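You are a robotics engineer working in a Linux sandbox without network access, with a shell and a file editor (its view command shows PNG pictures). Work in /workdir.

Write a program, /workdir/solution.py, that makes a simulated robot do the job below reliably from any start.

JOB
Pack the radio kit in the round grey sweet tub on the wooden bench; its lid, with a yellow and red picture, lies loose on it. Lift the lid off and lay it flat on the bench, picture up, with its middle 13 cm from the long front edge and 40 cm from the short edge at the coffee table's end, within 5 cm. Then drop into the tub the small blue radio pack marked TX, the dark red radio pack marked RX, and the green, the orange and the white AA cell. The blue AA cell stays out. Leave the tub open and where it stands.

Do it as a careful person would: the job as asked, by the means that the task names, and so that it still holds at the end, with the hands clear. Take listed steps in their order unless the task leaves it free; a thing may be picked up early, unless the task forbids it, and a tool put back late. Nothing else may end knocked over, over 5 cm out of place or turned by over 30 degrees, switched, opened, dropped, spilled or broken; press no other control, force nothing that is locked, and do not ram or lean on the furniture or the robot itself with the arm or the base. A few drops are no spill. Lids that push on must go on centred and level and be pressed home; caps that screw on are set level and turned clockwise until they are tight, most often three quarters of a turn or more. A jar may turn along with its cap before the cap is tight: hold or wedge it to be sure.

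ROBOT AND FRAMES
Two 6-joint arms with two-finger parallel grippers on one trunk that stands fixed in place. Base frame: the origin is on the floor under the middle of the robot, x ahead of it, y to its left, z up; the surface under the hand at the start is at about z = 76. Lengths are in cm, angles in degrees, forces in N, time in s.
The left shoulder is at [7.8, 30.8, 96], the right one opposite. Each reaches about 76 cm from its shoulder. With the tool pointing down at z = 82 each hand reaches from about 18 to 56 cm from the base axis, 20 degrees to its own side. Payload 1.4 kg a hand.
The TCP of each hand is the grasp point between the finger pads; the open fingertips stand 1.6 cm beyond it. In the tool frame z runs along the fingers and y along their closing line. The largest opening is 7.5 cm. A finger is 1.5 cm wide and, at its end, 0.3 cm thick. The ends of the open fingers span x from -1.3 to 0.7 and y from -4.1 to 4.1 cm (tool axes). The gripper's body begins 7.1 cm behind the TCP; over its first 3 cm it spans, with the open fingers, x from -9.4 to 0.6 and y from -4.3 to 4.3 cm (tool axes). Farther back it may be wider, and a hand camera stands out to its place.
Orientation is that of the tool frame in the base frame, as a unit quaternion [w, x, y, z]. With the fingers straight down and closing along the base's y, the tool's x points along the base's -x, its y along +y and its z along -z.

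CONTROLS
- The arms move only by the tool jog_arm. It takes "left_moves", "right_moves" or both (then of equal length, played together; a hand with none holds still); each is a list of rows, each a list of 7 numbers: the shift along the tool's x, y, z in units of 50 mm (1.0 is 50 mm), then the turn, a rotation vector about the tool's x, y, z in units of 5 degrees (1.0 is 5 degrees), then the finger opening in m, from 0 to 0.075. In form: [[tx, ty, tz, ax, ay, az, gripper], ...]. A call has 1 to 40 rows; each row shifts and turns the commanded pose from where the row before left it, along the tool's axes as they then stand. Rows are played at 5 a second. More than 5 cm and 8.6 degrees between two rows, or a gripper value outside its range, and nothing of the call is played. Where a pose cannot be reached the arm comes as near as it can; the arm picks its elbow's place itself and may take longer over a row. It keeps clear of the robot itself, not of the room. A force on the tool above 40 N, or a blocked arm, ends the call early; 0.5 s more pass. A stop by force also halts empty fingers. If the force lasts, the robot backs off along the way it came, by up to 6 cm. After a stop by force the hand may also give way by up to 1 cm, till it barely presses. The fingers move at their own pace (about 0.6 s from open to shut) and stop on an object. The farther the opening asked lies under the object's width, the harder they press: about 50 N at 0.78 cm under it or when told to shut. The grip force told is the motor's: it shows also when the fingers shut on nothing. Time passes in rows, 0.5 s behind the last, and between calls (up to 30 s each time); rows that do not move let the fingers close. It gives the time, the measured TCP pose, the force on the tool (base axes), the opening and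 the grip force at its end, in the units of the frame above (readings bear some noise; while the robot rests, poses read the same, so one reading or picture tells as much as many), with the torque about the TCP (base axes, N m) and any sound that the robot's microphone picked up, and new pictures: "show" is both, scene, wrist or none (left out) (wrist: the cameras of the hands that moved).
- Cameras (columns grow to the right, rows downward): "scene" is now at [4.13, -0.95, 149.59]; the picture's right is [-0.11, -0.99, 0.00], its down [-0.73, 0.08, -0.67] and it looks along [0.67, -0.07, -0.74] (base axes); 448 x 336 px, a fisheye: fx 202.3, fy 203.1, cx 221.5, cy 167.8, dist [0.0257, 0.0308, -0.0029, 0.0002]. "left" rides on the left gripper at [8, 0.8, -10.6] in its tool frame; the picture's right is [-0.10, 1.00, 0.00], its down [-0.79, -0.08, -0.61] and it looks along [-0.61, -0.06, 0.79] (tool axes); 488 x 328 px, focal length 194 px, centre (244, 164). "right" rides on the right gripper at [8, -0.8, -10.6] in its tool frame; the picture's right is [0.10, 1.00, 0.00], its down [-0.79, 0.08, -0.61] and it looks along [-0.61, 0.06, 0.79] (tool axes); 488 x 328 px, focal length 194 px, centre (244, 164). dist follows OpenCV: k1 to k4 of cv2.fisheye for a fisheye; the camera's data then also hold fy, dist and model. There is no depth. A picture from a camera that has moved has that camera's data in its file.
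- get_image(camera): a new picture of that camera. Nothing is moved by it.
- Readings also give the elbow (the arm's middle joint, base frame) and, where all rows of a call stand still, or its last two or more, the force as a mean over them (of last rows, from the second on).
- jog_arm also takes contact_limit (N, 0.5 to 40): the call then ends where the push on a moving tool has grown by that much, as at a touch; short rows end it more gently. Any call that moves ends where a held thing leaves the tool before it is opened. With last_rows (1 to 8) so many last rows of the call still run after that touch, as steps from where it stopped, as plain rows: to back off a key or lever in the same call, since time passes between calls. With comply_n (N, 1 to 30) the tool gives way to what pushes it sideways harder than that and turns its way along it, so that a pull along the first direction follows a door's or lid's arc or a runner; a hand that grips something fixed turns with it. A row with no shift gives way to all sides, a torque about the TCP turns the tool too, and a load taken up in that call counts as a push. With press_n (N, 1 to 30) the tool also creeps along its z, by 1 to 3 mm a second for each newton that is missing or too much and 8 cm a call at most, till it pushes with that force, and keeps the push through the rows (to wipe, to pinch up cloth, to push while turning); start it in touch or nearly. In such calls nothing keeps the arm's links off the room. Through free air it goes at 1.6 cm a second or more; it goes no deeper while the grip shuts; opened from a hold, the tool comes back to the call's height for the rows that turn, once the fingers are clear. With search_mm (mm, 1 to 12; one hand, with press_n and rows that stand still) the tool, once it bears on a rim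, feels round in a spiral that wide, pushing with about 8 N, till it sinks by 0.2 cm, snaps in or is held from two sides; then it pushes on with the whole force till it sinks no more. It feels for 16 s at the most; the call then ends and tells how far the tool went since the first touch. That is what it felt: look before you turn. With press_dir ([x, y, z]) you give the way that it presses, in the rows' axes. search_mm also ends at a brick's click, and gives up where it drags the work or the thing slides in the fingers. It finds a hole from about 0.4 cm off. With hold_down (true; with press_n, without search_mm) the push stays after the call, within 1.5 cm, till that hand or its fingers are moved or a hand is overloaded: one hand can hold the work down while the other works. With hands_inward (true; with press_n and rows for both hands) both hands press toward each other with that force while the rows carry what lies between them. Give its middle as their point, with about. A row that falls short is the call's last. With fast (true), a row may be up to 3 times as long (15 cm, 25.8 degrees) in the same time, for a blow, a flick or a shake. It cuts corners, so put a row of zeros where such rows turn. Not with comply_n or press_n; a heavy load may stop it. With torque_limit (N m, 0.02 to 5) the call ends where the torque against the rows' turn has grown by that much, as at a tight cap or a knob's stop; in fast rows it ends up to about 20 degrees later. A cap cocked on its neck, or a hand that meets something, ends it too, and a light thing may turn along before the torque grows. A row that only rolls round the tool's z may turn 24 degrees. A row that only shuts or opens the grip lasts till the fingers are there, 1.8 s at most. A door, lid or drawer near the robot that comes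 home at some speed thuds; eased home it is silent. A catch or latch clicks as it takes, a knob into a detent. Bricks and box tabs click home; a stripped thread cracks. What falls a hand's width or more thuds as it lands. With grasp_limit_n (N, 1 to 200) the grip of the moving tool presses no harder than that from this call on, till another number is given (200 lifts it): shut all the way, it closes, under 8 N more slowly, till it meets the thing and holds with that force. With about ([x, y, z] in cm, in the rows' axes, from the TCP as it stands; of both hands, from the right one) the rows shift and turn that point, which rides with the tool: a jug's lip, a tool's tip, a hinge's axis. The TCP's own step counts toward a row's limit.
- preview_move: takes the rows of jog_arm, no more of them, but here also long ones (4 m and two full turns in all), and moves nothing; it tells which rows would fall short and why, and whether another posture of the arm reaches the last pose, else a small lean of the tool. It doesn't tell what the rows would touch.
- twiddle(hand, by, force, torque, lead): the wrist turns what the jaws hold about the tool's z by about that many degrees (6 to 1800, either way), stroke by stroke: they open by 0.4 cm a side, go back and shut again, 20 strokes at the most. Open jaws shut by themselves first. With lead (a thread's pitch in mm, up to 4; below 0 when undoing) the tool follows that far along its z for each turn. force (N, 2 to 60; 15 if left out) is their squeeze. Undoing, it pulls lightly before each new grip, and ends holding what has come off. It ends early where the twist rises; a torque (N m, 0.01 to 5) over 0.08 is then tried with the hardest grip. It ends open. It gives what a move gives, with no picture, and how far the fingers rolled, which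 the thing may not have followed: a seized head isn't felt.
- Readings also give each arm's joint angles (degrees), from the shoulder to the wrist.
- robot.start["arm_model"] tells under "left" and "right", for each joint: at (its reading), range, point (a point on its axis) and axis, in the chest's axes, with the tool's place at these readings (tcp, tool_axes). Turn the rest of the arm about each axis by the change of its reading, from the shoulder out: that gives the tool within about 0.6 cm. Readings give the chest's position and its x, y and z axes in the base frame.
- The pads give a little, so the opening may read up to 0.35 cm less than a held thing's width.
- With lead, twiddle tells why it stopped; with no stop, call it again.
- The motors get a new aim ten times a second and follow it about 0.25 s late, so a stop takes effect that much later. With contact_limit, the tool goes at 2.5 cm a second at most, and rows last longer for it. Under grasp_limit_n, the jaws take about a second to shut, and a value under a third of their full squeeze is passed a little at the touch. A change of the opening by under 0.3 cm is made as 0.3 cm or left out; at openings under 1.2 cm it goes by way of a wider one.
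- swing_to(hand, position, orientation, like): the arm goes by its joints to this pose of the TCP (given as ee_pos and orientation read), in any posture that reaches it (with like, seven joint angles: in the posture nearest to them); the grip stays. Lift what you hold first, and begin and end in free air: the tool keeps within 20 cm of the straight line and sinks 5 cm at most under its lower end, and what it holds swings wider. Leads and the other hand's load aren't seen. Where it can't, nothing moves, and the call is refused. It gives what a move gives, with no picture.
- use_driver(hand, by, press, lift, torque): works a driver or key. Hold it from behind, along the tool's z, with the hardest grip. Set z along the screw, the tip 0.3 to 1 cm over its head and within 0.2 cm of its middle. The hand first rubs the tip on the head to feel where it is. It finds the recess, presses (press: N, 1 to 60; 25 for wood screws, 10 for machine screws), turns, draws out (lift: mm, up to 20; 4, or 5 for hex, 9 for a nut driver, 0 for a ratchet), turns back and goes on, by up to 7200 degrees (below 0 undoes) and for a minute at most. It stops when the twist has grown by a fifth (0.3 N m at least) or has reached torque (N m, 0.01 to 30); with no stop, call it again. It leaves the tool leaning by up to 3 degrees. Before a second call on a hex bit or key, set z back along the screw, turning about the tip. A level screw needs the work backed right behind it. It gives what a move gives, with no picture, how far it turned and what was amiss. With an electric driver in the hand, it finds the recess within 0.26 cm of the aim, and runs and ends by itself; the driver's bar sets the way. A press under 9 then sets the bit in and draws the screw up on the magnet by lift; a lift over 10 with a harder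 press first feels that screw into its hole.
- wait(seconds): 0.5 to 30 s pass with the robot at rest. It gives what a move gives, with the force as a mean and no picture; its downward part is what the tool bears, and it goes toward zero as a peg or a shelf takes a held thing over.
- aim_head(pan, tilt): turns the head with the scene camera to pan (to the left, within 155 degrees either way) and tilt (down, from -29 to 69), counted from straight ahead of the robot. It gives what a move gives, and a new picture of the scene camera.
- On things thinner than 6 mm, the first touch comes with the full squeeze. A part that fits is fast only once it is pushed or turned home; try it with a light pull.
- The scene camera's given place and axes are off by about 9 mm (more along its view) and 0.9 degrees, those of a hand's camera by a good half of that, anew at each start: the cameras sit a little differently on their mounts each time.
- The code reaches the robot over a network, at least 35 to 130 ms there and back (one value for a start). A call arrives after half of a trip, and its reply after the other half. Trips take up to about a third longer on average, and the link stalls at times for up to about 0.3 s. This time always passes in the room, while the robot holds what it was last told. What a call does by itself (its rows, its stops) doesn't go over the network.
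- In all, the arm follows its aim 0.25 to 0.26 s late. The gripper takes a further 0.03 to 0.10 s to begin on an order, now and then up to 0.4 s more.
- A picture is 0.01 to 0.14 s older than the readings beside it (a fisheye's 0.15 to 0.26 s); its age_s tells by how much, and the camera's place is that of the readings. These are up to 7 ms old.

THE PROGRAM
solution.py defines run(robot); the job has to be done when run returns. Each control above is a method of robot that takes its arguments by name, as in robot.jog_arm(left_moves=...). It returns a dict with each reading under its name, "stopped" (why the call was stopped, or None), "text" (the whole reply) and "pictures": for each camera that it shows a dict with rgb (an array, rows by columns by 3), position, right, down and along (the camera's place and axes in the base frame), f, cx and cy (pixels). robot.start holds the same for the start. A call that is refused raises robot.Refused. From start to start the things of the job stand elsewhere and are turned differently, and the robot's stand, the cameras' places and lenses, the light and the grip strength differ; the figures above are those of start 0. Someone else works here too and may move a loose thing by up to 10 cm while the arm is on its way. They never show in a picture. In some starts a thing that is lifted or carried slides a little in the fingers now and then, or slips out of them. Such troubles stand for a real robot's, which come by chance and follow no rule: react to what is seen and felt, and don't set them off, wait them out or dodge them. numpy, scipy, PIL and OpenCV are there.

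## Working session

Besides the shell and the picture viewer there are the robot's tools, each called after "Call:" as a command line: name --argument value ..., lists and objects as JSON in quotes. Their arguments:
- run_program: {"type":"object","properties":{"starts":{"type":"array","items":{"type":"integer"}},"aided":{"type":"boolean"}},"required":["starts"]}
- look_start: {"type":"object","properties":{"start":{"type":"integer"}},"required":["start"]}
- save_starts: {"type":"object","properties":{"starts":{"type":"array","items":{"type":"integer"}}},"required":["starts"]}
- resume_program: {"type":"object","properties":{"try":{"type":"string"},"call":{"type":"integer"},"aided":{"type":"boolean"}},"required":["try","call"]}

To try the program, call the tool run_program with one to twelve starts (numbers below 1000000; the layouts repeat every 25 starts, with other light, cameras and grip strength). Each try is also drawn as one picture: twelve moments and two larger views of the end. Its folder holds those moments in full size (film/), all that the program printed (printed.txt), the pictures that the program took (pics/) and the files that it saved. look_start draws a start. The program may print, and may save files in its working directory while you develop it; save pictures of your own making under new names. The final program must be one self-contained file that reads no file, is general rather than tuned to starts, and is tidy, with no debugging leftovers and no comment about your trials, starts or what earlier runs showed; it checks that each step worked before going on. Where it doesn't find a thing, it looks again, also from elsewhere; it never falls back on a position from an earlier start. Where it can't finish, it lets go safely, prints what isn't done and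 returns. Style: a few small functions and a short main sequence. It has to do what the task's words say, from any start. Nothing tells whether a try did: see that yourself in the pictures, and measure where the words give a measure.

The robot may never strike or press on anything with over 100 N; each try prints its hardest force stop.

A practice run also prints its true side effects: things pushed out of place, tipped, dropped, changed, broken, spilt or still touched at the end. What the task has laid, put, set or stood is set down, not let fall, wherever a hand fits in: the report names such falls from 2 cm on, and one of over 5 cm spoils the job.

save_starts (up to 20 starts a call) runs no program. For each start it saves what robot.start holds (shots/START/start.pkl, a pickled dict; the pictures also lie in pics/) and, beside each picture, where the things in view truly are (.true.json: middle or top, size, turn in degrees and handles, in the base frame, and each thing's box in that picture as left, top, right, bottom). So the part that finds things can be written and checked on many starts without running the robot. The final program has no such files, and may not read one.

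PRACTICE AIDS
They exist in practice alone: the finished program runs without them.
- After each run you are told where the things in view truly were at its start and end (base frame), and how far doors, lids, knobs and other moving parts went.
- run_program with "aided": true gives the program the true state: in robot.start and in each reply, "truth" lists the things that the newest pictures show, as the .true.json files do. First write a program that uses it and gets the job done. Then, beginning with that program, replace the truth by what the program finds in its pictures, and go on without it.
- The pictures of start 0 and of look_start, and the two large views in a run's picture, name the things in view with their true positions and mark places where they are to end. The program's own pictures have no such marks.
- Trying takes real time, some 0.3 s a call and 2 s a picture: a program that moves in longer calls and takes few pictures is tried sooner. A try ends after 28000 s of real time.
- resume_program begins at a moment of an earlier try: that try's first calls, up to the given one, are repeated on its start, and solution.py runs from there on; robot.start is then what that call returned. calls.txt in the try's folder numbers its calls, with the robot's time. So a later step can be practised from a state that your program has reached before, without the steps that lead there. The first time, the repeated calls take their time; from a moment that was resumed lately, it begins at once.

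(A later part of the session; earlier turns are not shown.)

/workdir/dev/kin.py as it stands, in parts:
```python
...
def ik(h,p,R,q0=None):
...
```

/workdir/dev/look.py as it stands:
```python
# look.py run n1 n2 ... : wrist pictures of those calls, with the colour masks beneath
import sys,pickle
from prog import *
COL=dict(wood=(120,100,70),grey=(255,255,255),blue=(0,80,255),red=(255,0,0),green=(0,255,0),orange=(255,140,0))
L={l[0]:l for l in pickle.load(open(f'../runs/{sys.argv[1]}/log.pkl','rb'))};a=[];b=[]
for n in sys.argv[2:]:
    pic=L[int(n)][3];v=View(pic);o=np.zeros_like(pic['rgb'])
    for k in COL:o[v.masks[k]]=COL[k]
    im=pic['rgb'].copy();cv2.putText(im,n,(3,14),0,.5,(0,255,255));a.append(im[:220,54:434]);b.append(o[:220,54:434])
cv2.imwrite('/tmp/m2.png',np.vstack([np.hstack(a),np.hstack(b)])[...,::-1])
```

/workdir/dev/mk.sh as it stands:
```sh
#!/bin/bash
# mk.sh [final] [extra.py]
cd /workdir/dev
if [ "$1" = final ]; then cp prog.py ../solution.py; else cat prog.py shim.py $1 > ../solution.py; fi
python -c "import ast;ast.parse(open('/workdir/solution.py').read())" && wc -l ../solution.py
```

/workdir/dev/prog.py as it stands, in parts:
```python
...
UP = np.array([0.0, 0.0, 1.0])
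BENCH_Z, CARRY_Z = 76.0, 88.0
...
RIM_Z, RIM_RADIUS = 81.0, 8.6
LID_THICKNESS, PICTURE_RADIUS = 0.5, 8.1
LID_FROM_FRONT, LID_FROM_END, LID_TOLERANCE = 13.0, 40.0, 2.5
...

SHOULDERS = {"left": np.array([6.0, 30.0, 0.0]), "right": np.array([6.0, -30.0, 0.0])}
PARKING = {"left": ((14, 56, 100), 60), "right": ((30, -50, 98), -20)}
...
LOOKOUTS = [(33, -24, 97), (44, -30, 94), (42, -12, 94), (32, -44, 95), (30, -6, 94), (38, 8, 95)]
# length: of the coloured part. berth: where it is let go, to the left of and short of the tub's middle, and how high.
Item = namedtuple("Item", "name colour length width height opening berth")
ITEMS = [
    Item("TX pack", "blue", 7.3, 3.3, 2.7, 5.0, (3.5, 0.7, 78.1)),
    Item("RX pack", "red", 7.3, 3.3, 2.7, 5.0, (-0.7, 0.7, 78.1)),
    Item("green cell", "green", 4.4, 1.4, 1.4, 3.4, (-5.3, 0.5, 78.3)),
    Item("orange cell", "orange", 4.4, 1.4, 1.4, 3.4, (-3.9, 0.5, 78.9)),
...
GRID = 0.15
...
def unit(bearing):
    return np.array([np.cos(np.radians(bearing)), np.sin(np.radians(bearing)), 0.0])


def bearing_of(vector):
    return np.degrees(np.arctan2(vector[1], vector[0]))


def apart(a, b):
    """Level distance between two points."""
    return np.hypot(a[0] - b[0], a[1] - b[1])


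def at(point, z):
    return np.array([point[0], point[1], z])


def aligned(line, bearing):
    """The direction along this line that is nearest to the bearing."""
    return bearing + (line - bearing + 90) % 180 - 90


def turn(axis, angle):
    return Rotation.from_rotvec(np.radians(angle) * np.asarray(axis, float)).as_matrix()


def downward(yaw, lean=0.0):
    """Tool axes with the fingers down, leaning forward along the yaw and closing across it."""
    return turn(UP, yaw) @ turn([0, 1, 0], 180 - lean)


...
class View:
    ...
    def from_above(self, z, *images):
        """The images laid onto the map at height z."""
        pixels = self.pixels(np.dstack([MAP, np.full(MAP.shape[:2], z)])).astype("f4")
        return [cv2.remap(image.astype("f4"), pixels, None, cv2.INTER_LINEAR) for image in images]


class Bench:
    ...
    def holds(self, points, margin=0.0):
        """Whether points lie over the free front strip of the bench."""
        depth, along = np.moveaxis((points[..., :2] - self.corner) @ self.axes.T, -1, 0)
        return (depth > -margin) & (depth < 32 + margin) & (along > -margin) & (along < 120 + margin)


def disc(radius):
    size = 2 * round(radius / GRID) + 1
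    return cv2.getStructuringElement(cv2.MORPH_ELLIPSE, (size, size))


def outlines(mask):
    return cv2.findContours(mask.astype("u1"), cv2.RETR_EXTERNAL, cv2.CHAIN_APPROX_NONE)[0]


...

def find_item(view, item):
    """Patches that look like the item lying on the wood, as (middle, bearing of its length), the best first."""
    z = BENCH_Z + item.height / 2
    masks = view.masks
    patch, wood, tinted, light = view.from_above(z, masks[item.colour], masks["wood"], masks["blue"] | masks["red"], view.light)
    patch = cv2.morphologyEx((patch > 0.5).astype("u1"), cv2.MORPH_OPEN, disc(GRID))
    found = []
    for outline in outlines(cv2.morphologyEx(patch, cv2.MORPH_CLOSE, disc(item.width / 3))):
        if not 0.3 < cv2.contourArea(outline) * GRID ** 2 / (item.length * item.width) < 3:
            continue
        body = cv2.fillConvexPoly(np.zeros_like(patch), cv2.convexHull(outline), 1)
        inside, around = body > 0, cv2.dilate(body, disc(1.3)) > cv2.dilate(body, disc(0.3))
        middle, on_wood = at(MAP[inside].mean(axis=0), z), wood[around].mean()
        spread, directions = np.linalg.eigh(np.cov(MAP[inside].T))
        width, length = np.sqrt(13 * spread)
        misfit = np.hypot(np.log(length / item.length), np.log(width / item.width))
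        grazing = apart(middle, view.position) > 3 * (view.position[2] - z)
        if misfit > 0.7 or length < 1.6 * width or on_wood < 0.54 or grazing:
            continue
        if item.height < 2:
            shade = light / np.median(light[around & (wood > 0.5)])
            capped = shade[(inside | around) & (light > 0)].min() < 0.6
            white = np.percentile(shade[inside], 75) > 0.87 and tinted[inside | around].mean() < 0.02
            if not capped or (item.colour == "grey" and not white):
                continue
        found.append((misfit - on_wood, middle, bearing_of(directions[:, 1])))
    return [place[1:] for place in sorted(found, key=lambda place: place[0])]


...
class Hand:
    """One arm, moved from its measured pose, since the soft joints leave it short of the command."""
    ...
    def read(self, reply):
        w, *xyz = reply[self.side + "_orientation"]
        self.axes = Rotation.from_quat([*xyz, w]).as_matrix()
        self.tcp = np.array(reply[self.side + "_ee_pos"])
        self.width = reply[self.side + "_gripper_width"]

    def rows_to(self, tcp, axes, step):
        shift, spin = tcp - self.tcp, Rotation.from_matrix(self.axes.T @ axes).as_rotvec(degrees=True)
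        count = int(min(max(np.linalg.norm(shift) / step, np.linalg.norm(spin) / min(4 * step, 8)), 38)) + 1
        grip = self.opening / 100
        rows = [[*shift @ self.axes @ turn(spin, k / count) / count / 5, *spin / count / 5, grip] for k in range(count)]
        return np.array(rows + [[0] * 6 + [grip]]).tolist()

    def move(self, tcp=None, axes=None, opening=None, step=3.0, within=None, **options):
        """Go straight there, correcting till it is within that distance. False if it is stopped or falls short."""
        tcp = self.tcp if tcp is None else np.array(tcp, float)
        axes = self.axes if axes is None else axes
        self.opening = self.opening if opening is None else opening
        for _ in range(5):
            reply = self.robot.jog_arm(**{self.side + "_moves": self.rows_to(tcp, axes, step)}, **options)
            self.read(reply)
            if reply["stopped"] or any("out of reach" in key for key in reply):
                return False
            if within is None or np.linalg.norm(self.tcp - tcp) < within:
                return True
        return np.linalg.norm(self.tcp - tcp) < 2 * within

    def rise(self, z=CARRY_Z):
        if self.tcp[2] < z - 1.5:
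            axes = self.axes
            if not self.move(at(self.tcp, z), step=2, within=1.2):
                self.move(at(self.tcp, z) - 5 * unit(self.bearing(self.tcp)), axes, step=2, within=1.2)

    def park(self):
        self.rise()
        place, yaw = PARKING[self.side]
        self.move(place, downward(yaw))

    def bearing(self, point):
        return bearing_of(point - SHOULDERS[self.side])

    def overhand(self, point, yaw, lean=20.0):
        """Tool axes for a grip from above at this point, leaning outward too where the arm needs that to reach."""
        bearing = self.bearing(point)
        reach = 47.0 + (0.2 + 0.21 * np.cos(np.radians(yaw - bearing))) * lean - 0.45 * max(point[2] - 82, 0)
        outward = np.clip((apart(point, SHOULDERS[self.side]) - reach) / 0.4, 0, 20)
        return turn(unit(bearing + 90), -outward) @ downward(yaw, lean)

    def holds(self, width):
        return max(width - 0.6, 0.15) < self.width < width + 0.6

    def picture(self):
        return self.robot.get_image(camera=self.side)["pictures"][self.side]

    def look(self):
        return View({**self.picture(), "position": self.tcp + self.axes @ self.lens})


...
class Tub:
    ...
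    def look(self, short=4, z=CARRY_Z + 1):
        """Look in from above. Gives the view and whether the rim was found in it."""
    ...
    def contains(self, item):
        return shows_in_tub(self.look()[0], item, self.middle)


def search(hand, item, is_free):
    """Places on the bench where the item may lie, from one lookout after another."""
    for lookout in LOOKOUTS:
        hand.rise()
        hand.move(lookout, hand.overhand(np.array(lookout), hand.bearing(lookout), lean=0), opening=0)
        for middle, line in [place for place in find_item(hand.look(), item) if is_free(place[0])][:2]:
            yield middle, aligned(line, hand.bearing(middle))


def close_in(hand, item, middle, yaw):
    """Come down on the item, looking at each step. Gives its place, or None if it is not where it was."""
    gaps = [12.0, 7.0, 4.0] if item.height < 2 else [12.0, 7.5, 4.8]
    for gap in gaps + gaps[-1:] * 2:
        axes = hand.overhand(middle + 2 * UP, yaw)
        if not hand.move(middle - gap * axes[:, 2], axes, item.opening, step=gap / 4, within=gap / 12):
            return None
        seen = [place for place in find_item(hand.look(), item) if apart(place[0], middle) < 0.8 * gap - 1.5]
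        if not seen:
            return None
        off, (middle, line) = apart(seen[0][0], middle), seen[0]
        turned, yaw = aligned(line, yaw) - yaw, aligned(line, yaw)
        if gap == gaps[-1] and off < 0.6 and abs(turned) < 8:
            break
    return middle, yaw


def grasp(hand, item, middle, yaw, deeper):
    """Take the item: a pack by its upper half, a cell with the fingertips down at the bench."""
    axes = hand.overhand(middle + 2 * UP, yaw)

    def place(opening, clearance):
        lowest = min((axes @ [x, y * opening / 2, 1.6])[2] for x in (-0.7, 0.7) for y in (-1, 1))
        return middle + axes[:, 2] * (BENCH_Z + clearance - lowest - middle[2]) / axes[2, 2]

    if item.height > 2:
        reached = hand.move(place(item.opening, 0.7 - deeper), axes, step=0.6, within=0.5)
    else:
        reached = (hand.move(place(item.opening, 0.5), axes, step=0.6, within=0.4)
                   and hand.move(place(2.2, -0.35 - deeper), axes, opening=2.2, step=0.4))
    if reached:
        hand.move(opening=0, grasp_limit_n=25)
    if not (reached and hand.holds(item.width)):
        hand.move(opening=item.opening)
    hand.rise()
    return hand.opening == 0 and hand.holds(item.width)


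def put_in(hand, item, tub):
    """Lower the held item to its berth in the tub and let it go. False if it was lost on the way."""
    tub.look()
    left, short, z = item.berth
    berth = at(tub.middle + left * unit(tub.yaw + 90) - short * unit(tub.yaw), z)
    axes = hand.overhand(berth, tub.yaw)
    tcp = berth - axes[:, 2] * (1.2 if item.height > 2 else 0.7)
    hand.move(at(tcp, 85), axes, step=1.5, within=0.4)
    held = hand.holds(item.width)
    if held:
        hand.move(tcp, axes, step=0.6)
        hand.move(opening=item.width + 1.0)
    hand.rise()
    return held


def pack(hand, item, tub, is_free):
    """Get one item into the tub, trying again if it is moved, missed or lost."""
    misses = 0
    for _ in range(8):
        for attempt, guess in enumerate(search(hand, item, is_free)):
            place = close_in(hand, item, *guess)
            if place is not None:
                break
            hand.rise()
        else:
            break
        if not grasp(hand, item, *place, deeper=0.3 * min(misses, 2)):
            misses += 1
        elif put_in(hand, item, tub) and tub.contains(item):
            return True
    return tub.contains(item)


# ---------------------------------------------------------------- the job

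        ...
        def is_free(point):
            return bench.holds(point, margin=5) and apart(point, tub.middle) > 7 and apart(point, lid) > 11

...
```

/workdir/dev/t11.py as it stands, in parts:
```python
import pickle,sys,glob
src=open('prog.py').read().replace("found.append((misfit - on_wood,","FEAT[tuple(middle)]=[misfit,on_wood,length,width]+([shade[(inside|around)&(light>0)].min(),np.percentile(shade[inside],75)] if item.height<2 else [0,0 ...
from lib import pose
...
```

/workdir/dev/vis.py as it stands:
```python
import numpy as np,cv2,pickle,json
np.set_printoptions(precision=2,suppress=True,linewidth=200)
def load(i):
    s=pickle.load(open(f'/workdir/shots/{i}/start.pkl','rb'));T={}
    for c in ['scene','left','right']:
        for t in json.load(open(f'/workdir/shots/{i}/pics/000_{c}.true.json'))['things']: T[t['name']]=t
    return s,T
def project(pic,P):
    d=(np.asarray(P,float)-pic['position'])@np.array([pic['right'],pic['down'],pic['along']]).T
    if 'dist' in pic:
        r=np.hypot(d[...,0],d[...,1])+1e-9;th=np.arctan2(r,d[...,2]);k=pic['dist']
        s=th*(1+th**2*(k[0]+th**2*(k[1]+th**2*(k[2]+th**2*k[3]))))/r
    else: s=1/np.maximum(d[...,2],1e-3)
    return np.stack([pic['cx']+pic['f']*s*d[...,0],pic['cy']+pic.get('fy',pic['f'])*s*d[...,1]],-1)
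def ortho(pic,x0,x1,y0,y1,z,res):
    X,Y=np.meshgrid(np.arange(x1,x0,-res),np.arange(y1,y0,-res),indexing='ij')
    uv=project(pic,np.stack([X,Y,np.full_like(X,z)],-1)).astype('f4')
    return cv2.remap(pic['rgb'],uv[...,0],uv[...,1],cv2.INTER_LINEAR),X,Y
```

View /tmp/m2.png

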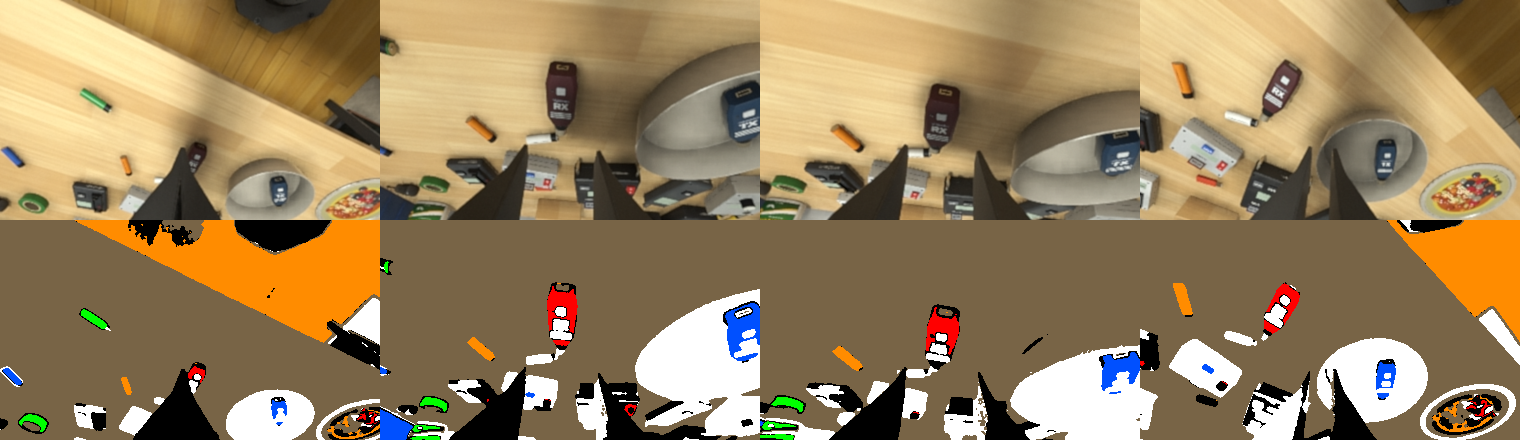

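```bash
cd /workdir/dev && python - <<'E'
s=open('prog.py').read()
def rep(a,b,n=1):
    global s
    assert s.count(a)>=1,a
    s=s.replace(a,b)
rep('LID_THICKNESS, PICTURE_RADIUS = 0.5, 8.1','LID_THICKNESS, PICTURE_RADIUS = 0.5, 7.85')
a=s.index('def find_item(');b=s.index('        if not 0.3 < cv2.contourArea')
s=s[:a]+'''def find_item(view, item):
    """Patches that look like the item lying on the wood, as (middle, bearing of its length), the best first."""
    z, masks = BENCH_Z + item.height / 2, view.masks
    patch, grey, wood, tinted, light = view.from_above(
        z, masks[item.colour], masks["grey"], masks["wood"], masks["blue"] | masks["red"], view.light)
    patch = cv2.morphologyEx((patch > 0.5).astype("u1"), cv2.MORPH_OPEN, disc(GRID))
    if item.is_pack:  # its lettering belongs to it, its narrow plug does not
        patch = cv2.morphologyEx(patch | (cv2.dilate(patch, disc(2.5)) & (grey > 0.5)), cv2.MORPH_CLOSE, disc(0.6))
        patch = cv2.morphologyEx(patch, cv2.MORPH_OPEN, disc(0.9))
    found = []
    for outline in outlines(cv2.morphologyEx(patch, cv2.MORPH_CLOSE, disc(0.45))):
'''+s[b:]
rep('        if item.height < 2:\n            shade','        if not item.is_pack:\n            shade')
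rep('if item.height < 2 else [12.0, 7.5, 4.8]','if not item.is_pack else [12.0, 7.5, 4.8]')
rep('item.height > 2','item.is_pack')
rep('"name colour length width height opening berth"','"name colour is_pack length width height opening berth"')
rep('", 7.3, 3.3','", True, 7.3, 3.3');rep('", 4.4, 1.4','", False, 4.4, 1.4')
a=s.index('    def move(self');b=s.index('    def holds(self, width)')
s=s[:a]+'''    def move(self, tcp=None, axes=None, opening=None, step=3.0, within=None, **options):
        """Go straight there, correcting till it is within that distance. False if it is blocked or stays short."""
        tcp = self.tcp if tcp is None else np.array(tcp, float)
        axes = self.axes if axes is None else axes
        self.opening = self.opening if opening is None else opening
        for _ in range(5):
            reply = self.robot.jog_arm(**{self.side + "_moves": self.rows_to(tcp, axes, step)}, **options)
            self.read(reply)
            if reply["stopped"] and "left the tool" not in reply["stopped"]:
                return False
            cut_short = reply["stopped"] or any("out of reach" in key for key in reply)
            if not cut_short and (within is None or np.linalg.norm(self.tcp - tcp) < within):
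                return True
        return np.linalg.norm(self.tcp - tcp) < 2 * (within or 0.5)

    def bearing(self, point):
        return bearing_of(point - SHOULDERS[self.side])

    def reaches(self, tcp, axes):
        """Whether the arm is long enough for this pose and its wrist bends far enough."""
        wrist = tcp - HAND_LENGTH * axes[:, 2] - SHOULDERS[self.side]
        outward = unit(bearing_of(wrist))
        dip = np.arctan2(-axes[2, 2], axes[:, 2] @ outward)
        x, z = wrist @ outward - SHOULDER_OFFSET - WRIST_LENGTH * np.cos(dip), wrist[2] + WRIST_LENGTH * np.sin(dip)
        stretch = np.hypot(x, z) / ARM_LENGTH
        return stretch < 0.975 and np.degrees(np.arctan2(z, x) - np.arccos(stretch) + dip) < WRIST_BEND

    def overhand(self, point, yaw, gap=0.0, lean=20.0):
        """Tool axes for coming at the point from that gap above it, leaning outward where the arm needs that."""
        for outward in range(0, 36, 2):
            axes = turn(unit(self.bearing(point) + 90), -outward) @ downward(yaw, lean)
            if self.reaches(point, axes) and self.reaches(point - gap * axes[:, 2], axes):
                break
        return axes

    def rise(self):
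        """Up to the carrying height, and inward as far as the arm needs."""
        if self.tcp[2] < CARRY_Z - 1.5:
            ways = [at(self.tcp, CARRY_Z) - inward * unit(self.bearing(self.tcp)) for inward in range(15)]
            self.move(next((way for way in ways if self.reaches(way, self.axes)), ways[0]), step=2, within=1.2)

    def park(self):
        self.rise()
        place, yaw = PARKING[self.side]
        self.move(place, downward(yaw))

'''+s[b:]
rep('SHOULDERS = {"left": np.array([6.0, 30.0, 0.0]), "right": np.array([6.0, -30.0, 0.0])}','''SHOULDERS = {"left": np.array([6.0, 30.0, 96.0]), "right": np.array([6.0, -30.0, 96.0])}
SHOULDER_OFFSET, ARM_LENGTH, WRIST_LENGTH, HAND_LENGTH, WRIST_BEND = 2.0, 51.6, 7.4, 16.7, 97.0''')
rep('axes = hand.overhand(middle + 2 * UP, yaw)\n        if not hand.move','axes = hand.overhand(middle, yaw, gap)\n        if not hand.move')
rep('''    axes = hand.overhand(middle + 2 * UP, yaw)
''','''    axes = hand.overhand(middle, yaw, gap=4.5)
''')
rep('axes = hand.overhand(berth, tub.yaw)','axes = hand.overhand(at(berth, 85), tub.yaw)')
a=s.index('def search(');b=s.index('def close_in')
s=s[:a]+s[b:]
a=s.index('def grasp(')
s=s[:a]+'''def locate(hand, item, lookout, is_free):
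    """Look for the item from the lookout and close in on it. Gives its place, or None."""
    hand.rise()
    hand.move(lookout, hand.overhand(np.array(lookout), hand.bearing(lookout), lean=0), opening=0)
    for middle, line in [place for place in find_item(hand.look(), item) if is_free(place[0])][:2]:
        place = close_in(hand, item, middle, aligned(line, hand.bearing(middle)))
        if place is not None:
            return place
        hand.rise()
    return None


'''+s[a:]
a=s.index('    misses = 0\n');b=s.index('# ---------------------------------------------------------------- the job')
s=s[:a]+'''    misses = unseen = 0
    for lookout in LOOKOUTS * 3:
        place = locate(hand, item, lookout, is_free)
        unseen = unseen + 1 if place is None else 0
        if unseen > len(LOOKOUTS):
            break
        if place is None:
            continue
        if not grasp(hand, item, *place, deeper=0.3 * min(misses, 2)):
            misses += 1
        elif put_in(hand, item, tub) and tub.contains(item):
            return True
    return tub.contains(item)


'''+s[b:]
open('prog.py','w').write(s)
E
cat > t12.py <<'E'
from prog import *
import kin
class R: start=kin.S
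h=Hand(R,'right');np.random.seed(0);bad=0
for i in range(120):
    p=np.array([np.random.uniform(28,62),np.random.uniform(-48,8),77.]);yaw=h.bearing(p)+np.random.uniform(-100,100);gap=np.random.choice([4.5,7,12])
    ax=h.overhand(p,yaw,gap);b=h.bearing(p)
    for g in(0,gap):
        q,e=kin.ik('right',p-g*ax[:,2],ax,[b,30,100,40,90,b-yaw])
        if e>.1 or abs(q[3])>86 or abs(q[5])>112:print(p,round(yaw-b),g,'r',round(apart(p,SHOULDERS['right'])),'tilt',round(np.degrees(np.arccos(-ax[2,2]))),q,round(e,2))
for r in(48,52,56,60):
    print(r,[round(np.degrees(np.arccos(-h.overhand(np.array([6+r,-30,77.]),y,4.5)[2,2]))) for y in(0,45,90)],[round(np.degrees(np.arccos(-h.overhand(np.array([6+r,-30,77.]),y,12)[2,2]))) for y in(0,45,90)])
E
python t12.py; sed -i "s/if item.height<2 else/if not item.is_pack else/" t11.py; python t11.py | tail -12
```

```text
[61.3 -3.2 77. ] -8 0 r 61 tilt 24 [26.  85.2 13.8 54.  92.7  7.4] 1.46
[53.   5.9 77. ] -50 0 r 59 tilt 24 [ 38.6  84.6  13.8  62.  105.6  49.6] 0.37
[60.2 -7.1 77. ] -49 0 r 59 tilt 23 [ 24.1  84.5  13.8  63.  105.3  48.4] 0.71
[60.2 -7.1 77. ] -49 4.5 r 59 tilt 23 [ 25.3  79.8  13.8  69.1 105.7  49.7] 0.3
[56.3  7.1 77. ] 41 0 r 63 tilt 30 [ 35.4  85.7  13.8  51.9  76.7 -39.7] 0.63
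[ 59.  -43.4  77. ] 60 12.0 r 55 tilt 20 [-19.6  71.1  13.8  86.4  71.9 -64.1] 0.05
48 [20, 20, 20] [20, 20, 20]
52 [20, 20, 20] [20, 20, 21]
56 [20, 20, 23] [20, 20, 24]
60 [20, 25, 29] [20, 25, 29]
14y1 blue [0.61 0.98 4.19 2.57 0.   0.  ]
14y1 grey [0.48 0.56 6.35 1.9  0.22 0.93]
14y2 blue [0.61 0.98 4.26 2.51 0.   0.  ]
14v6 grey [0.34 0.57 3.6  1.07 0.54 0.97]
s12 blue [0.08 0.61 6.73 3.26 0.   0.  ]
s14 grey [0.56 0.54 6.43 2.1  0.21 1.  ]
good 303 false 13 missed 3
blue [0.02 0.71 6.25 3.28 0.   0.  ] [0.04 0.75 6.87 3.31 0.   0.  ] [0.1  0.89 7.33 3.56 0.   0.  ] [0.16 0.93 7.98 3.79 0.   0.  ] [0.22 0.96 8.84 4.07 0.   0.  ]
red [0.01 0.73 5.39 2.61 0.   0.  ] [0.03 0.75 6.05 2.73 0.   0.  ] [0.11 0.86 7.04 3.08 0.   0.  ] [0.27 0.93 7.87 3.57 0.   0.  ] [0.33 0.95 8.1  3.78 0.   0.  ]
green [0.02 0.73 3.27 1.27 0.02 0.66] [0.05 0.78 3.75 1.34 0.1  0.69] [0.1  0.97 4.19 1.5  0.21 0.76] [0.31 0.99 4.78 1.86 0.3  0.82] [0.52 1.   4.89 2.32 0.34 0.85]
orange [0.02 0.57 2.22 0.84 0.03 0.9 ] [0.04 0.71 3.63 1.29 0.14 0.94] [0.19 0.99 4.31 1.59 0.23 1.01] [0.52 1.   5.41 2.2  0.41 1.15] [0.69 1.   5.75 2.64 0.58 1.22]
grey [0.08 0.59 2.9  1.27 0.03 0.97] [0.11 0.71 4.01 1.52 0.11 1.  ] [0.26 0.98 4.51 1.74 0.21 1.11] [0.49 1.   4.99 2.29 0.29 1.27] [0.59 1.   5.27 2.52 0.45 1.48]
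```

```bash
cd /workdir/dev && python - <<'E'
s=open('prog.py').read()
s=s.replace('SHOULDER_OFFSET, ARM_LENGTH, WRIST_LENGTH, HAND_LENGTH, WRIST_BEND = 2.0, 51.6, 7.4, 16.7, 97.0','SHOULDER_OFFSET, ARM_LENGTH, WRIST_LENGTH, WRIST_BEND = 2.0, 51.6, 7.4, 97.0\nWRIST_IN_TOOL = np.array([-4.35, 0.0, -16.7])')
s=s.replace('wrist = tcp - HAND_LENGTH * axes[:, 2] - SHOULDERS','wrist = tcp + axes @ WRIST_IN_TOOL - SHOULDERS')
s=s.replace('if misfit > 0.7 or','if misfit > (0.45 if item.is_pack else 0.7) or')
open('prog.py','w').write(s)
E
python t12.py; ./mk.sh
```

```text
48 [20, 20, 20] [20, 20, 20]
52 [20, 20, 20] [20, 20, 21]
56 [20, 23, 22] [20, 23, 23]
60 [30, 30, 28] [30, 30, 28]
689 ../solution.py
```

Call:
run_program --starts '[25,28,26,27]' --aided true

```text
start 25: the program ran to its end; ended at 227 s after 160 calls; force stops 0; side effects: none; picture: runs/010_start25/film.png
truly, at the start (base frame, cm): sweet tub lid middle [40.7, 4.0, 81.3], turned -90.0 degrees; green AA cell middle [32.1, -17.9, 76.7], turned 62.0 degrees; sweet tub middle [43.0, 5.0, 78.5], turned -90.0 degrees; orange AA cell middle [44.5, -24.5, 76.7], turned -150.0 degrees; white AA cell middle [32.5, -26.4, 76.7], turned 111.0 degrees; radio receiver middle [43.5, -12.0, 77.3], turned -90.0 degrees; radio transmitter middle [31.5, -12.0, 77.3], turned -90.0 degrees; radio transmitter power button middle [28.4, -12.0, 78.7], slid to -0.0 (shut 0.0, open 0.2); copy button middle [57.4, -17.1, 79.9], slid to -0.0 (shut 0.0, open 0.2); backup drive power switch middle [59.6, -14.2, 80.0], turned to -12.0 degrees (shut -12.0, open 12.0); card backup drive middle [59.5, -17.5, 77.8], turned -101.0 degrees; red memory card middle [61.3, -17.9, 79.5], turned -101.0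 degrees; cable test button middle [58.6, 42.0, 80.5], slid to -0.0 (shut 0.0, open 0.2); erase button middle [59.4, -7.3, 80.5], slid to -0.0 (shut 0.0, open 0.2); cell test button middle [62.0, -31.4, 78.5], slid to -0.0 (shut 0.0, open 0.2); stop button middle [59.0, -4.7, 80.5], slid to -0.0 (shut 0.0, open 0.2)
truly, at the end (base frame, cm): sweet tub lid middle [40.6, 30.1, 76.2], turned -88.0 degrees; test bench top [63.5, -5.0, 76.0], turned -90.0 degrees; sweet tub middle [42.9, 5.8, 78.5], turned -89.0 degrees; white AA cell middle [44.9, 1.3, 77.1], turned 133.0 degrees; radio receiver middle [42.5, 5.2, 77.7], turned -38.0 degrees; radio transmitter middle [40.1, 8.4, 77.7], turned -44.0 degrees; blue AA cell middle [58.0, -45.8, 76.7], turned -55.0 degrees; clear adapter pack middle [61.5, -57.5, 76.8], turned -99.0 degrees; cell test button middle [62.0, -31.4, 78.5], slid to -0.0 (shut 0.0, open 0.2); sponge middle [61.5, -69.0, 77.6]; cell tester middle [63.5, -29.5, 77.6], turned -80.0 degrees
truly, parts that move: radio transmitter power button slides from 0 (shut) to 2 (open) mm: -0 at the start, -0 to -0 on the way, -0 at the end; copy button slides from 0 (shut) to 2 (open) mm: -0 at the start, -0 to -0 on the way, -0 at the end; backup drive power switch turns from -12 (shut) to 12 (open) degrees: -12 at the start, -12 to -12 on the way, -12 at the end; cable test button slides from 0 (shut) to 2 (open) mm: -0 at the start, -0 to -0 on the way, -0 at the end; erase button slides from 0 (shut) to 2 (open) mm: -0 at the start, -0 to -0 on the way, -0 at the end; cell test button slides from 0 (shut) to 2 (open) mm: -0 at the start, -0 to -0 on the way, -0 at the end; stop button slides from 0 (shut) to 2 (open) mm: -0 at the start, -0 to -0 on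 the way, -0 at the end; record button slides from 0 (shut) to 2 (open) mm: -0 at the start, -0 to -0 on the way, -0 at the end
The kit is packed and the lid lies at its place.

start 28: the program ran to its end; ended at 225 s after 161 calls; force stops 0; side effects: none; picture: runs/010_start28/film.png
truly, at the start (base frame, cm): sweet tub lid middle [45.7, -1.0, 81.3], turned -90.0 degrees; green AA cell middle [43.2, -36.1, 76.7], turned -16.0 degrees; sweet tub middle [48.0, 0.0, 78.5], turned -90.0 degrees; orange AA cell middle [55.3, -28.8, 76.7], turned -64.0 degrees; white AA cell middle [55.9, -19.8, 76.7], turned 17.0 degrees; radio receiver middle [48.5, -17.0, 77.3], turned -90.0 degrees; radio transmitter middle [36.5, -17.0, 77.3], turned -90.0 degrees; backup drive power switch middle [64.6, -19.2, 80.0], turned to -12.0 degrees (shut -12.0, open 12.0); stop button middle [64.0, -9.7, 80.5], slid to -0.0 (shut 0.0, open 0.2); recorder power switch middle [63.3, -4.4, 80.6], turned to -12.0 degrees (shut -12.0, open 12.0); card backup drive middle [64.5, -22.5, 77.8], turned -101.0 degrees; red memory card middle [66.3, -22.9, 79.5], turned -101.0 degrees; pitch knob middle [64.6, 17.5, 80.9], turned to 135.0 degrees (shut 0.0, open 270.0)
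truly, at the end (base frame, cm): sweet tub lid middle [44.4, 25.3, 76.2], turned -91.0 degrees; green AA cell middle [50.9, -3.3, 77.1], turned -48.0 degrees; sweet tub middle [47.9, 0.7, 78.5], turned -89.0 degrees; orange AA cell middle [50.0, -1.3, 77.1], turned -45.0 degrees; radio receiver middle [48.3, 0.4, 77.7], turned -45.0 degrees; radio transmitter middle [47.2, 4.2, 77.7], turned -46.0 degrees; blue AA cell middle [63.0, -50.8, 76.7], turned -55.0 degrees
truly, parts that move: backup drive power switch turns from -12 (shut) to 12 (open) degrees: -12 at the start, -12 to -12 on the way, -12 at the end; stop button slides from 0 (shut) to 2 (open) mm: -0 at the start, -0 to -0 on the way, -0 at the end; recorder power switch turns from -12 (shut) to 12 (open) degrees: -12 at the start, -12 to -12 on the way, -12 at the end; pitch knob turns from 0 (shut) to 270 (open) degrees: 135 at the start, 135 to 135 on the way, 135 at the end; record button slides from 0 (shut) to 2 (open) mm: -0 at the start, -0 to -0 on the way, -0 at the end; erase button slides from 0 (shut) to 2 (open) mm: -0 at the start, -0 to -0 on the way, -0 at the end; copy button slides from 0 (shut) to 2 (open) mm: -0 at the start, -0 to -0 on the way, -0 at the end; radio transmitter power button slides from 0 (shut) to 2 (open) mm: -0 at the start, -0 to -0 on the way, -0 at the end
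The kit is packed and the lid lies at its place.

start 26: the program ran to its end; ended at 223 s after 148 calls; force stops 0; side effects: none; picture: runs/010_start26/film.png
truly, at the start (base frame, cm): sweet tub lid middle [40.7, 4.0, 81.3], turned -90.0 degrees; green AA cell middle [30.3, -16.4, 76.7], turned -76.0 degrees; sweet tub middle [43.0, 5.0, 78.5], turned -90.0 degrees; white AA cell middle [43.9, -24.9, 76.7], turned 34.0 degrees; radio receiver middle [43.5, -12.0, 77.3], turned -90.0 degrees; radio transmitter middle [31.5, -12.0, 77.3], turned -90.0 degrees; radio transmitter power button middle [28.4, -12.0, 78.7], slid to -0.0 (shut 0.0, open 0.2); copy button middle [57.4, -17.1, 79.9], slid to -0.0 (shut 0.0, open 0.2); cable test button middle [58.6, 42.0, 80.5], slid to -0.0 (shut 0.0, open 0.2); backup drive power switch middle [59.6, -14.2, 80.0], turned to -12.0 degrees (shut -12.0, open 12.0); erase button middle [59.4, -7.3, 80.5], slid to -0.0 (shut 0.0, open 0.2); card backup drive middle [59.5, -17.5, 77.8], turned -101.0 degrees; stop button middle [59.0, -4.7, 80.5], slid to -0.0 (shut 0.0, open 0.2); red memory card middle [61.3, -17.9, 79.5], turned -101.0 degrees; cable tester power switch middle [59.9, 53.1, 80.6], turned to -12.0 degrees (shut -12.0, open 12.0); record button middle [58.6, -2.1, 80.5], slid to -0.0 (shut 0.0, open 0.2)
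truly, at the end (base frame, cm): sweet tub lid middle [41.0, 30.5, 76.2], turned -86.0 degrees; test bench top [63.5, -5.0, 76.0], turned -90.0 degrees; sweet tub middle [43.1, 6.6, 78.5], turned -82.0 degrees; radio receiver middle [43.6, 6.4, 77.7], turned -43.0 degrees; radio transmitter middle [40.3, 9.4, 77.7], turned -42.0 degrees; blue AA cell middle [58.0, -45.8, 76.7], turned -55.0 degrees; clear adapter pack middle [61.5, -57.5, 76.8], turned -99.0 degrees; cell test button middle [62.0, -31.4, 78.5], slid to -0.0 (shut 0.0, open 0.2); sponge middle [61.5, -69.0, 77.6]; cell tester middle [63.5, -29.5, 77.6], turned -80.0 degrees
truly, parts that move: radio transmitter power button slides from 0 (shut) to 2 (open) mm: -0 at the start, -0 to -0 on the way, -0 at the end; copy button slides from 0 (shut) to 2 (open) mm: -0 at the start, -0 to -0 on the way, -0 at the end; cable test button slides from 0 (shut) to 2 (open) mm: -0 at the start, -0 to -0 on the way, -0 at the end; backup drive power switch turns from -12 (shut) to 12 (open) degrees: -12 at the start, -12 to -12 on the way, -12 at the end; erase button slides from 0 (shut) to 2 (open) mm: -0 at the start, -0 to -0 on the way, -0 at the end; stop button slides from 0 (shut) to 2 (open) mm: -0 at the start, -0 to -0 on the way, -0 at the end; cable tester power switch turns from -12 (shut) to 12 (open) degrees: -12 at the start, -12 to -12 on the way, -12 at the end; record button slides from 0 (shut) to 2 (open) mm: -0 at the start, -0 to -0 on the way, -0 at the end
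The kit is packed and the lid lies at its place.

start 27: the program ran to its end; ended at 211 s after 141 calls; force stops 0; side effects: none; picture: runs/010_start27/film.png
truly, at the start (base frame, cm): sweet tub lid middle [45.7, 4.0, 81.3], turned -90.0 degrees; green AA cell middle [37.8, -23.3, 76.7], turned -129.0 degrees; sweet tub middle [48.0, 5.0, 78.5], turned -90.0 degrees; orange AA cell middle [51.2, -31.1, 76.7], turned -92.0 degrees; white AA cell middle [36.6, -30.2, 76.7], turned -176.0 degrees; radio receiver middle [48.5, -12.0, 77.3], turned -90.0 degrees; radio transmitter middle [36.5, -12.0, 77.3], turned -90.0 degrees; cable test button middle [63.6, 42.0, 80.5], slid to -0.0 (shut 0.0, open 0.2); backup drive power switch middle [64.6, -14.2, 80.0], turned to -12.0 degrees (shut -12.0, open 12.0); card backup drive middle [64.5, -17.5, 77.8], turned -101.0 degrees; red memory card middle [66.3, -17.9, 79.5], turned -101.0 degrees; tone generator power switch middle [63.4, 26.7, 80.4], turned to -12.0 degrees (shut -12.0, open 12.0); cable tester power switch middle [64.9, 53.1, 80.6], turned to -12.0 degrees (shut -12.0, open 12.0); erase button middle [64.4, -7.3, 80.5], slid to -0.0 (shut 0.0, open 0.2); stop button middle [64.0, -4.7, 80.5], slid to -0.0 (shut 0.0, open 0.2); cable tester middle [67.2, 47.0, 78.2], turned -97.0 degrees
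truly, at the end (base frame, cm): sweet tub lid middle [44.6, 28.7, 76.2], turned -92.0 degrees; test bench top [68.5, -5.0, 76.0], turned -90.0 degrees; sweet tub middle [47.9, 5.2, 78.5], turned -90.0 degrees; radio receiver middle [49.5, 5.3, 77.7], turned -57.0 degrees; radio transmitter middle [47.0, 8.5, 77.7], turned -56.0 degrees; blue AA cell middle [63.0, -45.8, 76.7], turned -55.0 degrees; clear adapter pack middle [66.5, -57.5, 76.8], turned -99.0 degrees
truly, parts that move: cable test button slides from 0 (shut) to 2 (open) mm: -0 at the start, -0 to -0 on the way, -0 at the end; backup drive power switch turns from -12 (shut) to 12 (open) degrees: -12 at the start, -12 to -12 on the way, -12 at the end; tone generator power switch turns from -12 (shut) to 12 (open) degrees: -12 at the start, -12 to -12 on the way, -12 at the end; cable tester power switch turns from -12 (shut) to 12 (open) degrees: -12 at the start, -12 to -12 on the way, -12 at the end; erase button slides from 0 (shut) to 2 (open) mm: -0 at the start, -0 to -0 on the way, -0 at the end; stop button slides from 0 (shut) to 2 (open) mm: -0 at the start, -0 to -0 on the way, -0 at the end; record button slides from 0 (shut) to 2 (open) mm: -0 at the start, -0 to -0 on the way, -0 at the end; copy button slides from 0 (shut) to 2 (open) mm: -0 at the start, -0 to -0 on the way, -0 at the end
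The kit is packed and the lid lies at its place.
```

```bash
cd /workdir/dev && cat > audit.py <<'E'
import sys,re,pickle,glob,numpy as np
N=['radio transmitter','radio receiver','green AA cell','orange AA cell','white AA cell']
for d in sorted(glob.glob(f'/workdir/runs/{sys.argv[1]}*')):
    tr=open(d+'/trace.txt').read().split('\n');L=pickle.load(open(d+'/log.pkl','rb'))
    T0,T=L[0][6],L[-1][6];t0=np.array(T0['sweet tub']['centre']);t=np.array(T['sweet tub']['centre']);lid=T['sweet tub lid']
    goal=np.array([t0[0]-3,t0[1]+25]);F=[]
    for l in tr:
        m=re.search(r'mv (\w+).* F \[(.*)\]',l)
        if m:F.append((round(np.linalg.norm(eval(m[2]))),m[1],int(l[:3])))
    tubs=[];last=t0
    for l in L:
        c=np.array(l[6]['sweet tub']['centre'])
        if np.linalg.norm(c-last)>.45:tubs.append((l[0],l[2][:2],round(float(np.linalg.norm(c-last)),1)))
        last=c
    print(d.split('/')[-1],'lid',(np.array(lid['centre'][:2])-goal).round(1),'z',lid['centre'][2],'t',lid['tilt'],'| tub',(t-t0)[:2].round(1),T['sweet tub']['yaw']-T0['sweet tub']['yaw'],tubs,'| r,z',' '.join(f"{np.linalg.norm((T[n]['centre']-t)[:2]):.1f}/{T[n]['centre'][2]}" if n in T else '?' for n in N),'| F',max(F))
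    cur='';ev=[]
    for l in tr:
        if '=====' in l:cur=l.split('===== ')[1][:2]
        if '!!' in l:ev.append(cur+l[:3]+re.sub(r'stopped in row \d+ \(\w+ hand\):|; the commanded.*|\[\]|!!|\s\s','',l[3:])[:110])
        elif re.search('FAIL|False|fit_circle None|find_lens None',l):ev.append(cur+l[:3]+' '+' '.join(l[3:].split()[:2]))
        elif 'mv slide_lid' in l and (not ev or 'slide' not in ev[-1]):ev.append(l[:3]+' slide')
    n=[sum(1 for l in L if l[1]=='locate' and l[2][:2]==k) for k in('TX','RX','gr','or','wh')]
    print('     lookouts',n,'; '.join(ev))
E
python audit.py 010; grep -E 'mv (grasp|put_in|lay_lid)|fit_circle' ../runs/010_start26/trace.txt | cut -c1-150 | head -42
```

```text
010_start25 lid [0.6 0.1] z 76.2 t 0 | tub [-0.1  0.8] 1.0 [(41, '', 0.8)] | r,z 3.8/77.7 0.7/77.7 6.2/77.1 3.1/77.1 4.9/77.1 | F (13, 'rise', 81)
     lookouts [1, 1, 2, 1, 1]  30[('right hand out of reach, approached as far as the arm can', "row 2 (row 2: the arm would meet the robot's b;  31[('right hand out of reach, approached as far as the arm can', "row 1 (row 1: the arm would meet the robot's b;  32[('right hand out of reach, approached as far as the arm can', "row 1 (row 1: the arm would meet the robot's b;  33[('right hand out of reach, approached as far as the arm can', "row 1 (row 1: the arm would meet the robot's b;  34[('right hand out of reach, approached as far as the arm can', "row 1 (row 1: the arm would meet the robot's b;  34 mv withdraw; TX 62 fit_circle None; RX 76 fit_circle None; RX 83 fit_circle None; gr107 fit_circle None; gr115 fit_circle None; or130 fit_circle None; or137 fit_circle None; wh159 fit_circle None
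010_start26 lid [1.  0.5] z 76.2 t 0 | tub [0.1 1.6] 8.0 [(36, '', 1.6)] | r,z 4.0/77.7 0.5/77.7 5.4/77.1 3.8/77.1 4.7/78.2 | F (12, 'look', 76)
     lookouts [1, 1, 1, 1, 1] TX 49 fit_circle None; RX 70 fit_circle None; gr 87[('right hand out of reach, approached as far as the arm can', "row 2 (row 2: the arm would meet the robot's b; gr 92 fit_circle None; gr101 fit_circle None; or116 fit_circle None; or124 fit_circle None; wh147 fit_circle None
010_start27 lid [-0.4 -1.3] z 76.2 t 0 | tub [-0.1  0.2] 0.0 [] | r,z 3.4/77.7 1.6/77.7 6.0/77.1 4.2/77.1 5.5/78.0 | F (14, 'rise', 117)
     lookouts [1, 1, 1, 1, 1] 
010_start28 lid [-0.6  0.3] z 76.2 t 0 | tub [-0.1  0.7] 1.0 [(77, 'RX', 0.6)] | r,z 3.6/77.7 0.5/77.7 5.0/77.1 2.9/77.1 4.0/78.0 | F (14, 'put_in', 102)
     lookouts [1, 3, 1, 1, 2] RX 77 fit_circle None; gr101 fit_circle None; or123 fit_circle None
  7 fit_circle [39.94  4.43 81.94] | true [40.7, 4.0, 81.3] 0 t0
  9 fit_circle [40.08  4.29 81.95] | true [40.7, 4.0, 81.3] 0 t0
 19   mv lay_lid x1 [35.29 25.06 92.14] err [-0.01 -0.15  0.82] w 0.38 F [-2.1, -6.1, 0.6] 
 24   mv lay_lid x5 [35.43 25.45 83.77] err [0.13 0.24 0.55] w 0.38 F [-0.5, -0.3, 1.8] 
 25   mv lay_lid x1 [34.88 24.46 81.37] err [-0.55 -0.99 -2.4 ] w 2.49 F [0.0, 0.0, 2.1] 
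 26   mv lay_lid x1 [34.71 24.47 79.09] err [-0.15 -0.31 -0.2 ] w 3.48 F [-2.5, -6.0, 2.9] 
 28   mv lay_lid x2 [32.04 21.9  79.1 ] err [ 0.01 -0.05 -0.19] w 3.46 F [2.0, 5.7, -1.8] 
 36 fit_circle [42.65  7.12 81.35] | true [43.1, 6.6, 78.5] 8 t0
 45   mv grasp x1 [ 30.42 -11.37  78.49] err [ 0.05 -0.06  0.05] w 4.98 F [-1.0, 1.0, 1.4] 
 46   mv grasp x1 [ 30.42 -11.44  78.45] err [ 0.   -0.07 -0.04] w 3.29 F [-2.4, -0.9, 3.6] 
 49 fit_circle None | true [43.1, 6.6, 78.5] 8 t0
 50   mv put_in x1 [39.04  8.66 85.08] err [-0.29 -0.04  0.08] w 3.29 F [-4.2, -4.9, -1.1] 
 51   mv put_in x1 [39.71  9.28 79.63] err [0.38 0.58 0.4 ] w 3.29 F [0.3, -0.7, 1.8] 
 52   mv put_in x1 [39.51  9.07 78.89] err [-0.2  -0.21 -0.74] w 4.28 F [0.3, 0.3, 0.2] 
 55 fit_circle [42.97  6.95 81.42] | true [43.1, 6.6, 78.5] 8 t0
 65   mv grasp x1 [ 42.31 -11.42  78.64] err [-0.05  0.05  0.2 ] w 4.99 F [-2.8, -1.0, 1.3] 
 66   mv grasp x1 [ 42.44 -11.37  78.63] err [ 0.13  0.05 -0.01] w 3.27 F [0.6, -0.3, 1.2] 
 70 fit_circle None | true [43.1, 6.6, 78.5] 8 t0
 71   mv put_in x1 [42.38  5.63 85.07] err [-0.34 -0.03  0.07] w 3.27 F [-6.1, -6.7, -1.0] 
 72   mv put_in x1 [42.93  6.03 79.4 ] err [0.21 0.37 0.17] w 3.27 F [1.3, 1.8, 0.3] 
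 73   mv put_in x1 [42.95  6.05 79.39] err [ 0.02  0.02 -0.01] w 4.28 F [1.0, 1.5, -0.1] 
 77 fit_circle [42.87  7.12 81.51] | true [43.1, 6.6, 78.5] 8 t0
 86   mv grasp x1 [ 29.74 -16.1   78.25] err [ 0.06 -0.09  0.01] w 3.4 F [-0.9, 0.8, 2.0] 
 88   mv grasp x2 [ 29.73 -16.07  77.86] err [-0.25 -0.13  0.47] w 2.15 F [-2.3, 0.0, 9.3] 
 89   mv grasp x1 [ 29.79 -15.86  77.85] err [ 0.06  0.21 -0.01] w 1.3 F [-1.7, -0.2, 7.3] 
 92 fit_circle None | true [43.1, 6.6, 78.5] 8 t0
 95   mv put_in x3 [46.36  3.   84.97] err [ 0.13  0.04 -0.03] w 1.3 F [1.5, 2.6, 0.3] 
 96   mv put_in x1 [46.45  3.19 79.95] err [0.22 0.23 0.99] w 1.3 F [-0.4, -0.2, 2.2] 
 97   mv put_in x1 [46.29  3.09 79.53] err [-0.16 -0.1  -0.42] w 2.4 F [-0.8, -0.9, 0.8] 
101 fit_circle None | true [43.1, 6.6, 78.5] 8 t0
110   mv grasp x1 [ 52.78 -33.55  78.2 ] err [-0.05  0.07 -0.04] w 3.4 F [-0.1, 0.9, 2.0] 
111   mv grasp x1 [ 52.73 -33.65  77.78] err [-0.2   0.26  0.39] w 2.19 F [-6.7, 1.1, 4.5] 
112   mv grasp x1 [ 53.08 -33.7   77.79] err [ 0.35 -0.05  0.01] w 1.3 F [-5.7, -0.4, 3.9] 
116 fit_circle None | true [43.1, 6.6, 78.5] 8 t0
118   mv put_in x2 [45.33  3.96 85.03] err [0.12 0.04 0.03] w 1.3 F [-4.1, -2.6, -0.7] 
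119   mv put_in x1 [45.56  4.08 80.06] err [0.35 0.16 0.5 ] w 1.3 F [-0.7, 0.4, 1.5] 
120   mv put_in x1 [45.51  4.05 79.95] err [-0.05 -0.03 -0.11] w 2.4 F [-1.6, -1.1, 1.4] 
124 fit_circle None | true [43.1, 6.6, 78.5] 8 t0
134   mv grasp x1 [ 44.27 -24.93  78.26] err [0.09 0.04 0.02] w 3.4 F [0.3, 1.0, 1.2] 
135   mv grasp x1 [ 44.4  -25.11  77.75] err [0.06 0.12 0.36] w 2.15 F [0.2, 2.1, 3.8] 
136   mv grasp x1 [ 44.61 -25.03  77.76] err [0.21 0.08 0.01] w 1.3 F [0.5, 1.6, 4.5] 
140 fit_circle [42.77  7.03 81.41] | true [43.1, 6.6, 78.5] 8 t0
```

```bash
cd /workdir/dev && python look.py 010_start26 49 70 92 124 && cat > x_probe.py <<'E'

def run(robot):
    h=Hand(robot,'right');h.move((34,-28,90),downward(0,10));out=[]
    def ok(p,R):
        spin=Rotation.from_matrix(h.axes.T@R).as_rotvec(degrees=True)
        r=robot.preview_move(right_moves=[[*map(float,(p-h.tcp)@h.axes/5),*map(float,spin/5),.034]])
        t=r['text'];return '.' if 'every row' in t else 'B' if 'body' in t else 'x'
    for b in (-10,35):
      for r in (22,25,28,31):
        line=f'b{b} r{r} '
        for lean in (20,10,0):
            line+=f' L{lean}:'
            for y in (0,30,-30,60,-60,90):
                R=downward(b+y,lean);p=at(SHOULDERS['right']+r*unit(b),76.7)
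                line+=''.join(ok(p-g*R[:,2],R) for g in(0.7,7,12))+' '
        out.append(line)
    print('\n'.join(out))
E
cat prog.py x_probe.py > ../solution.py
```

```text
(no output)
```

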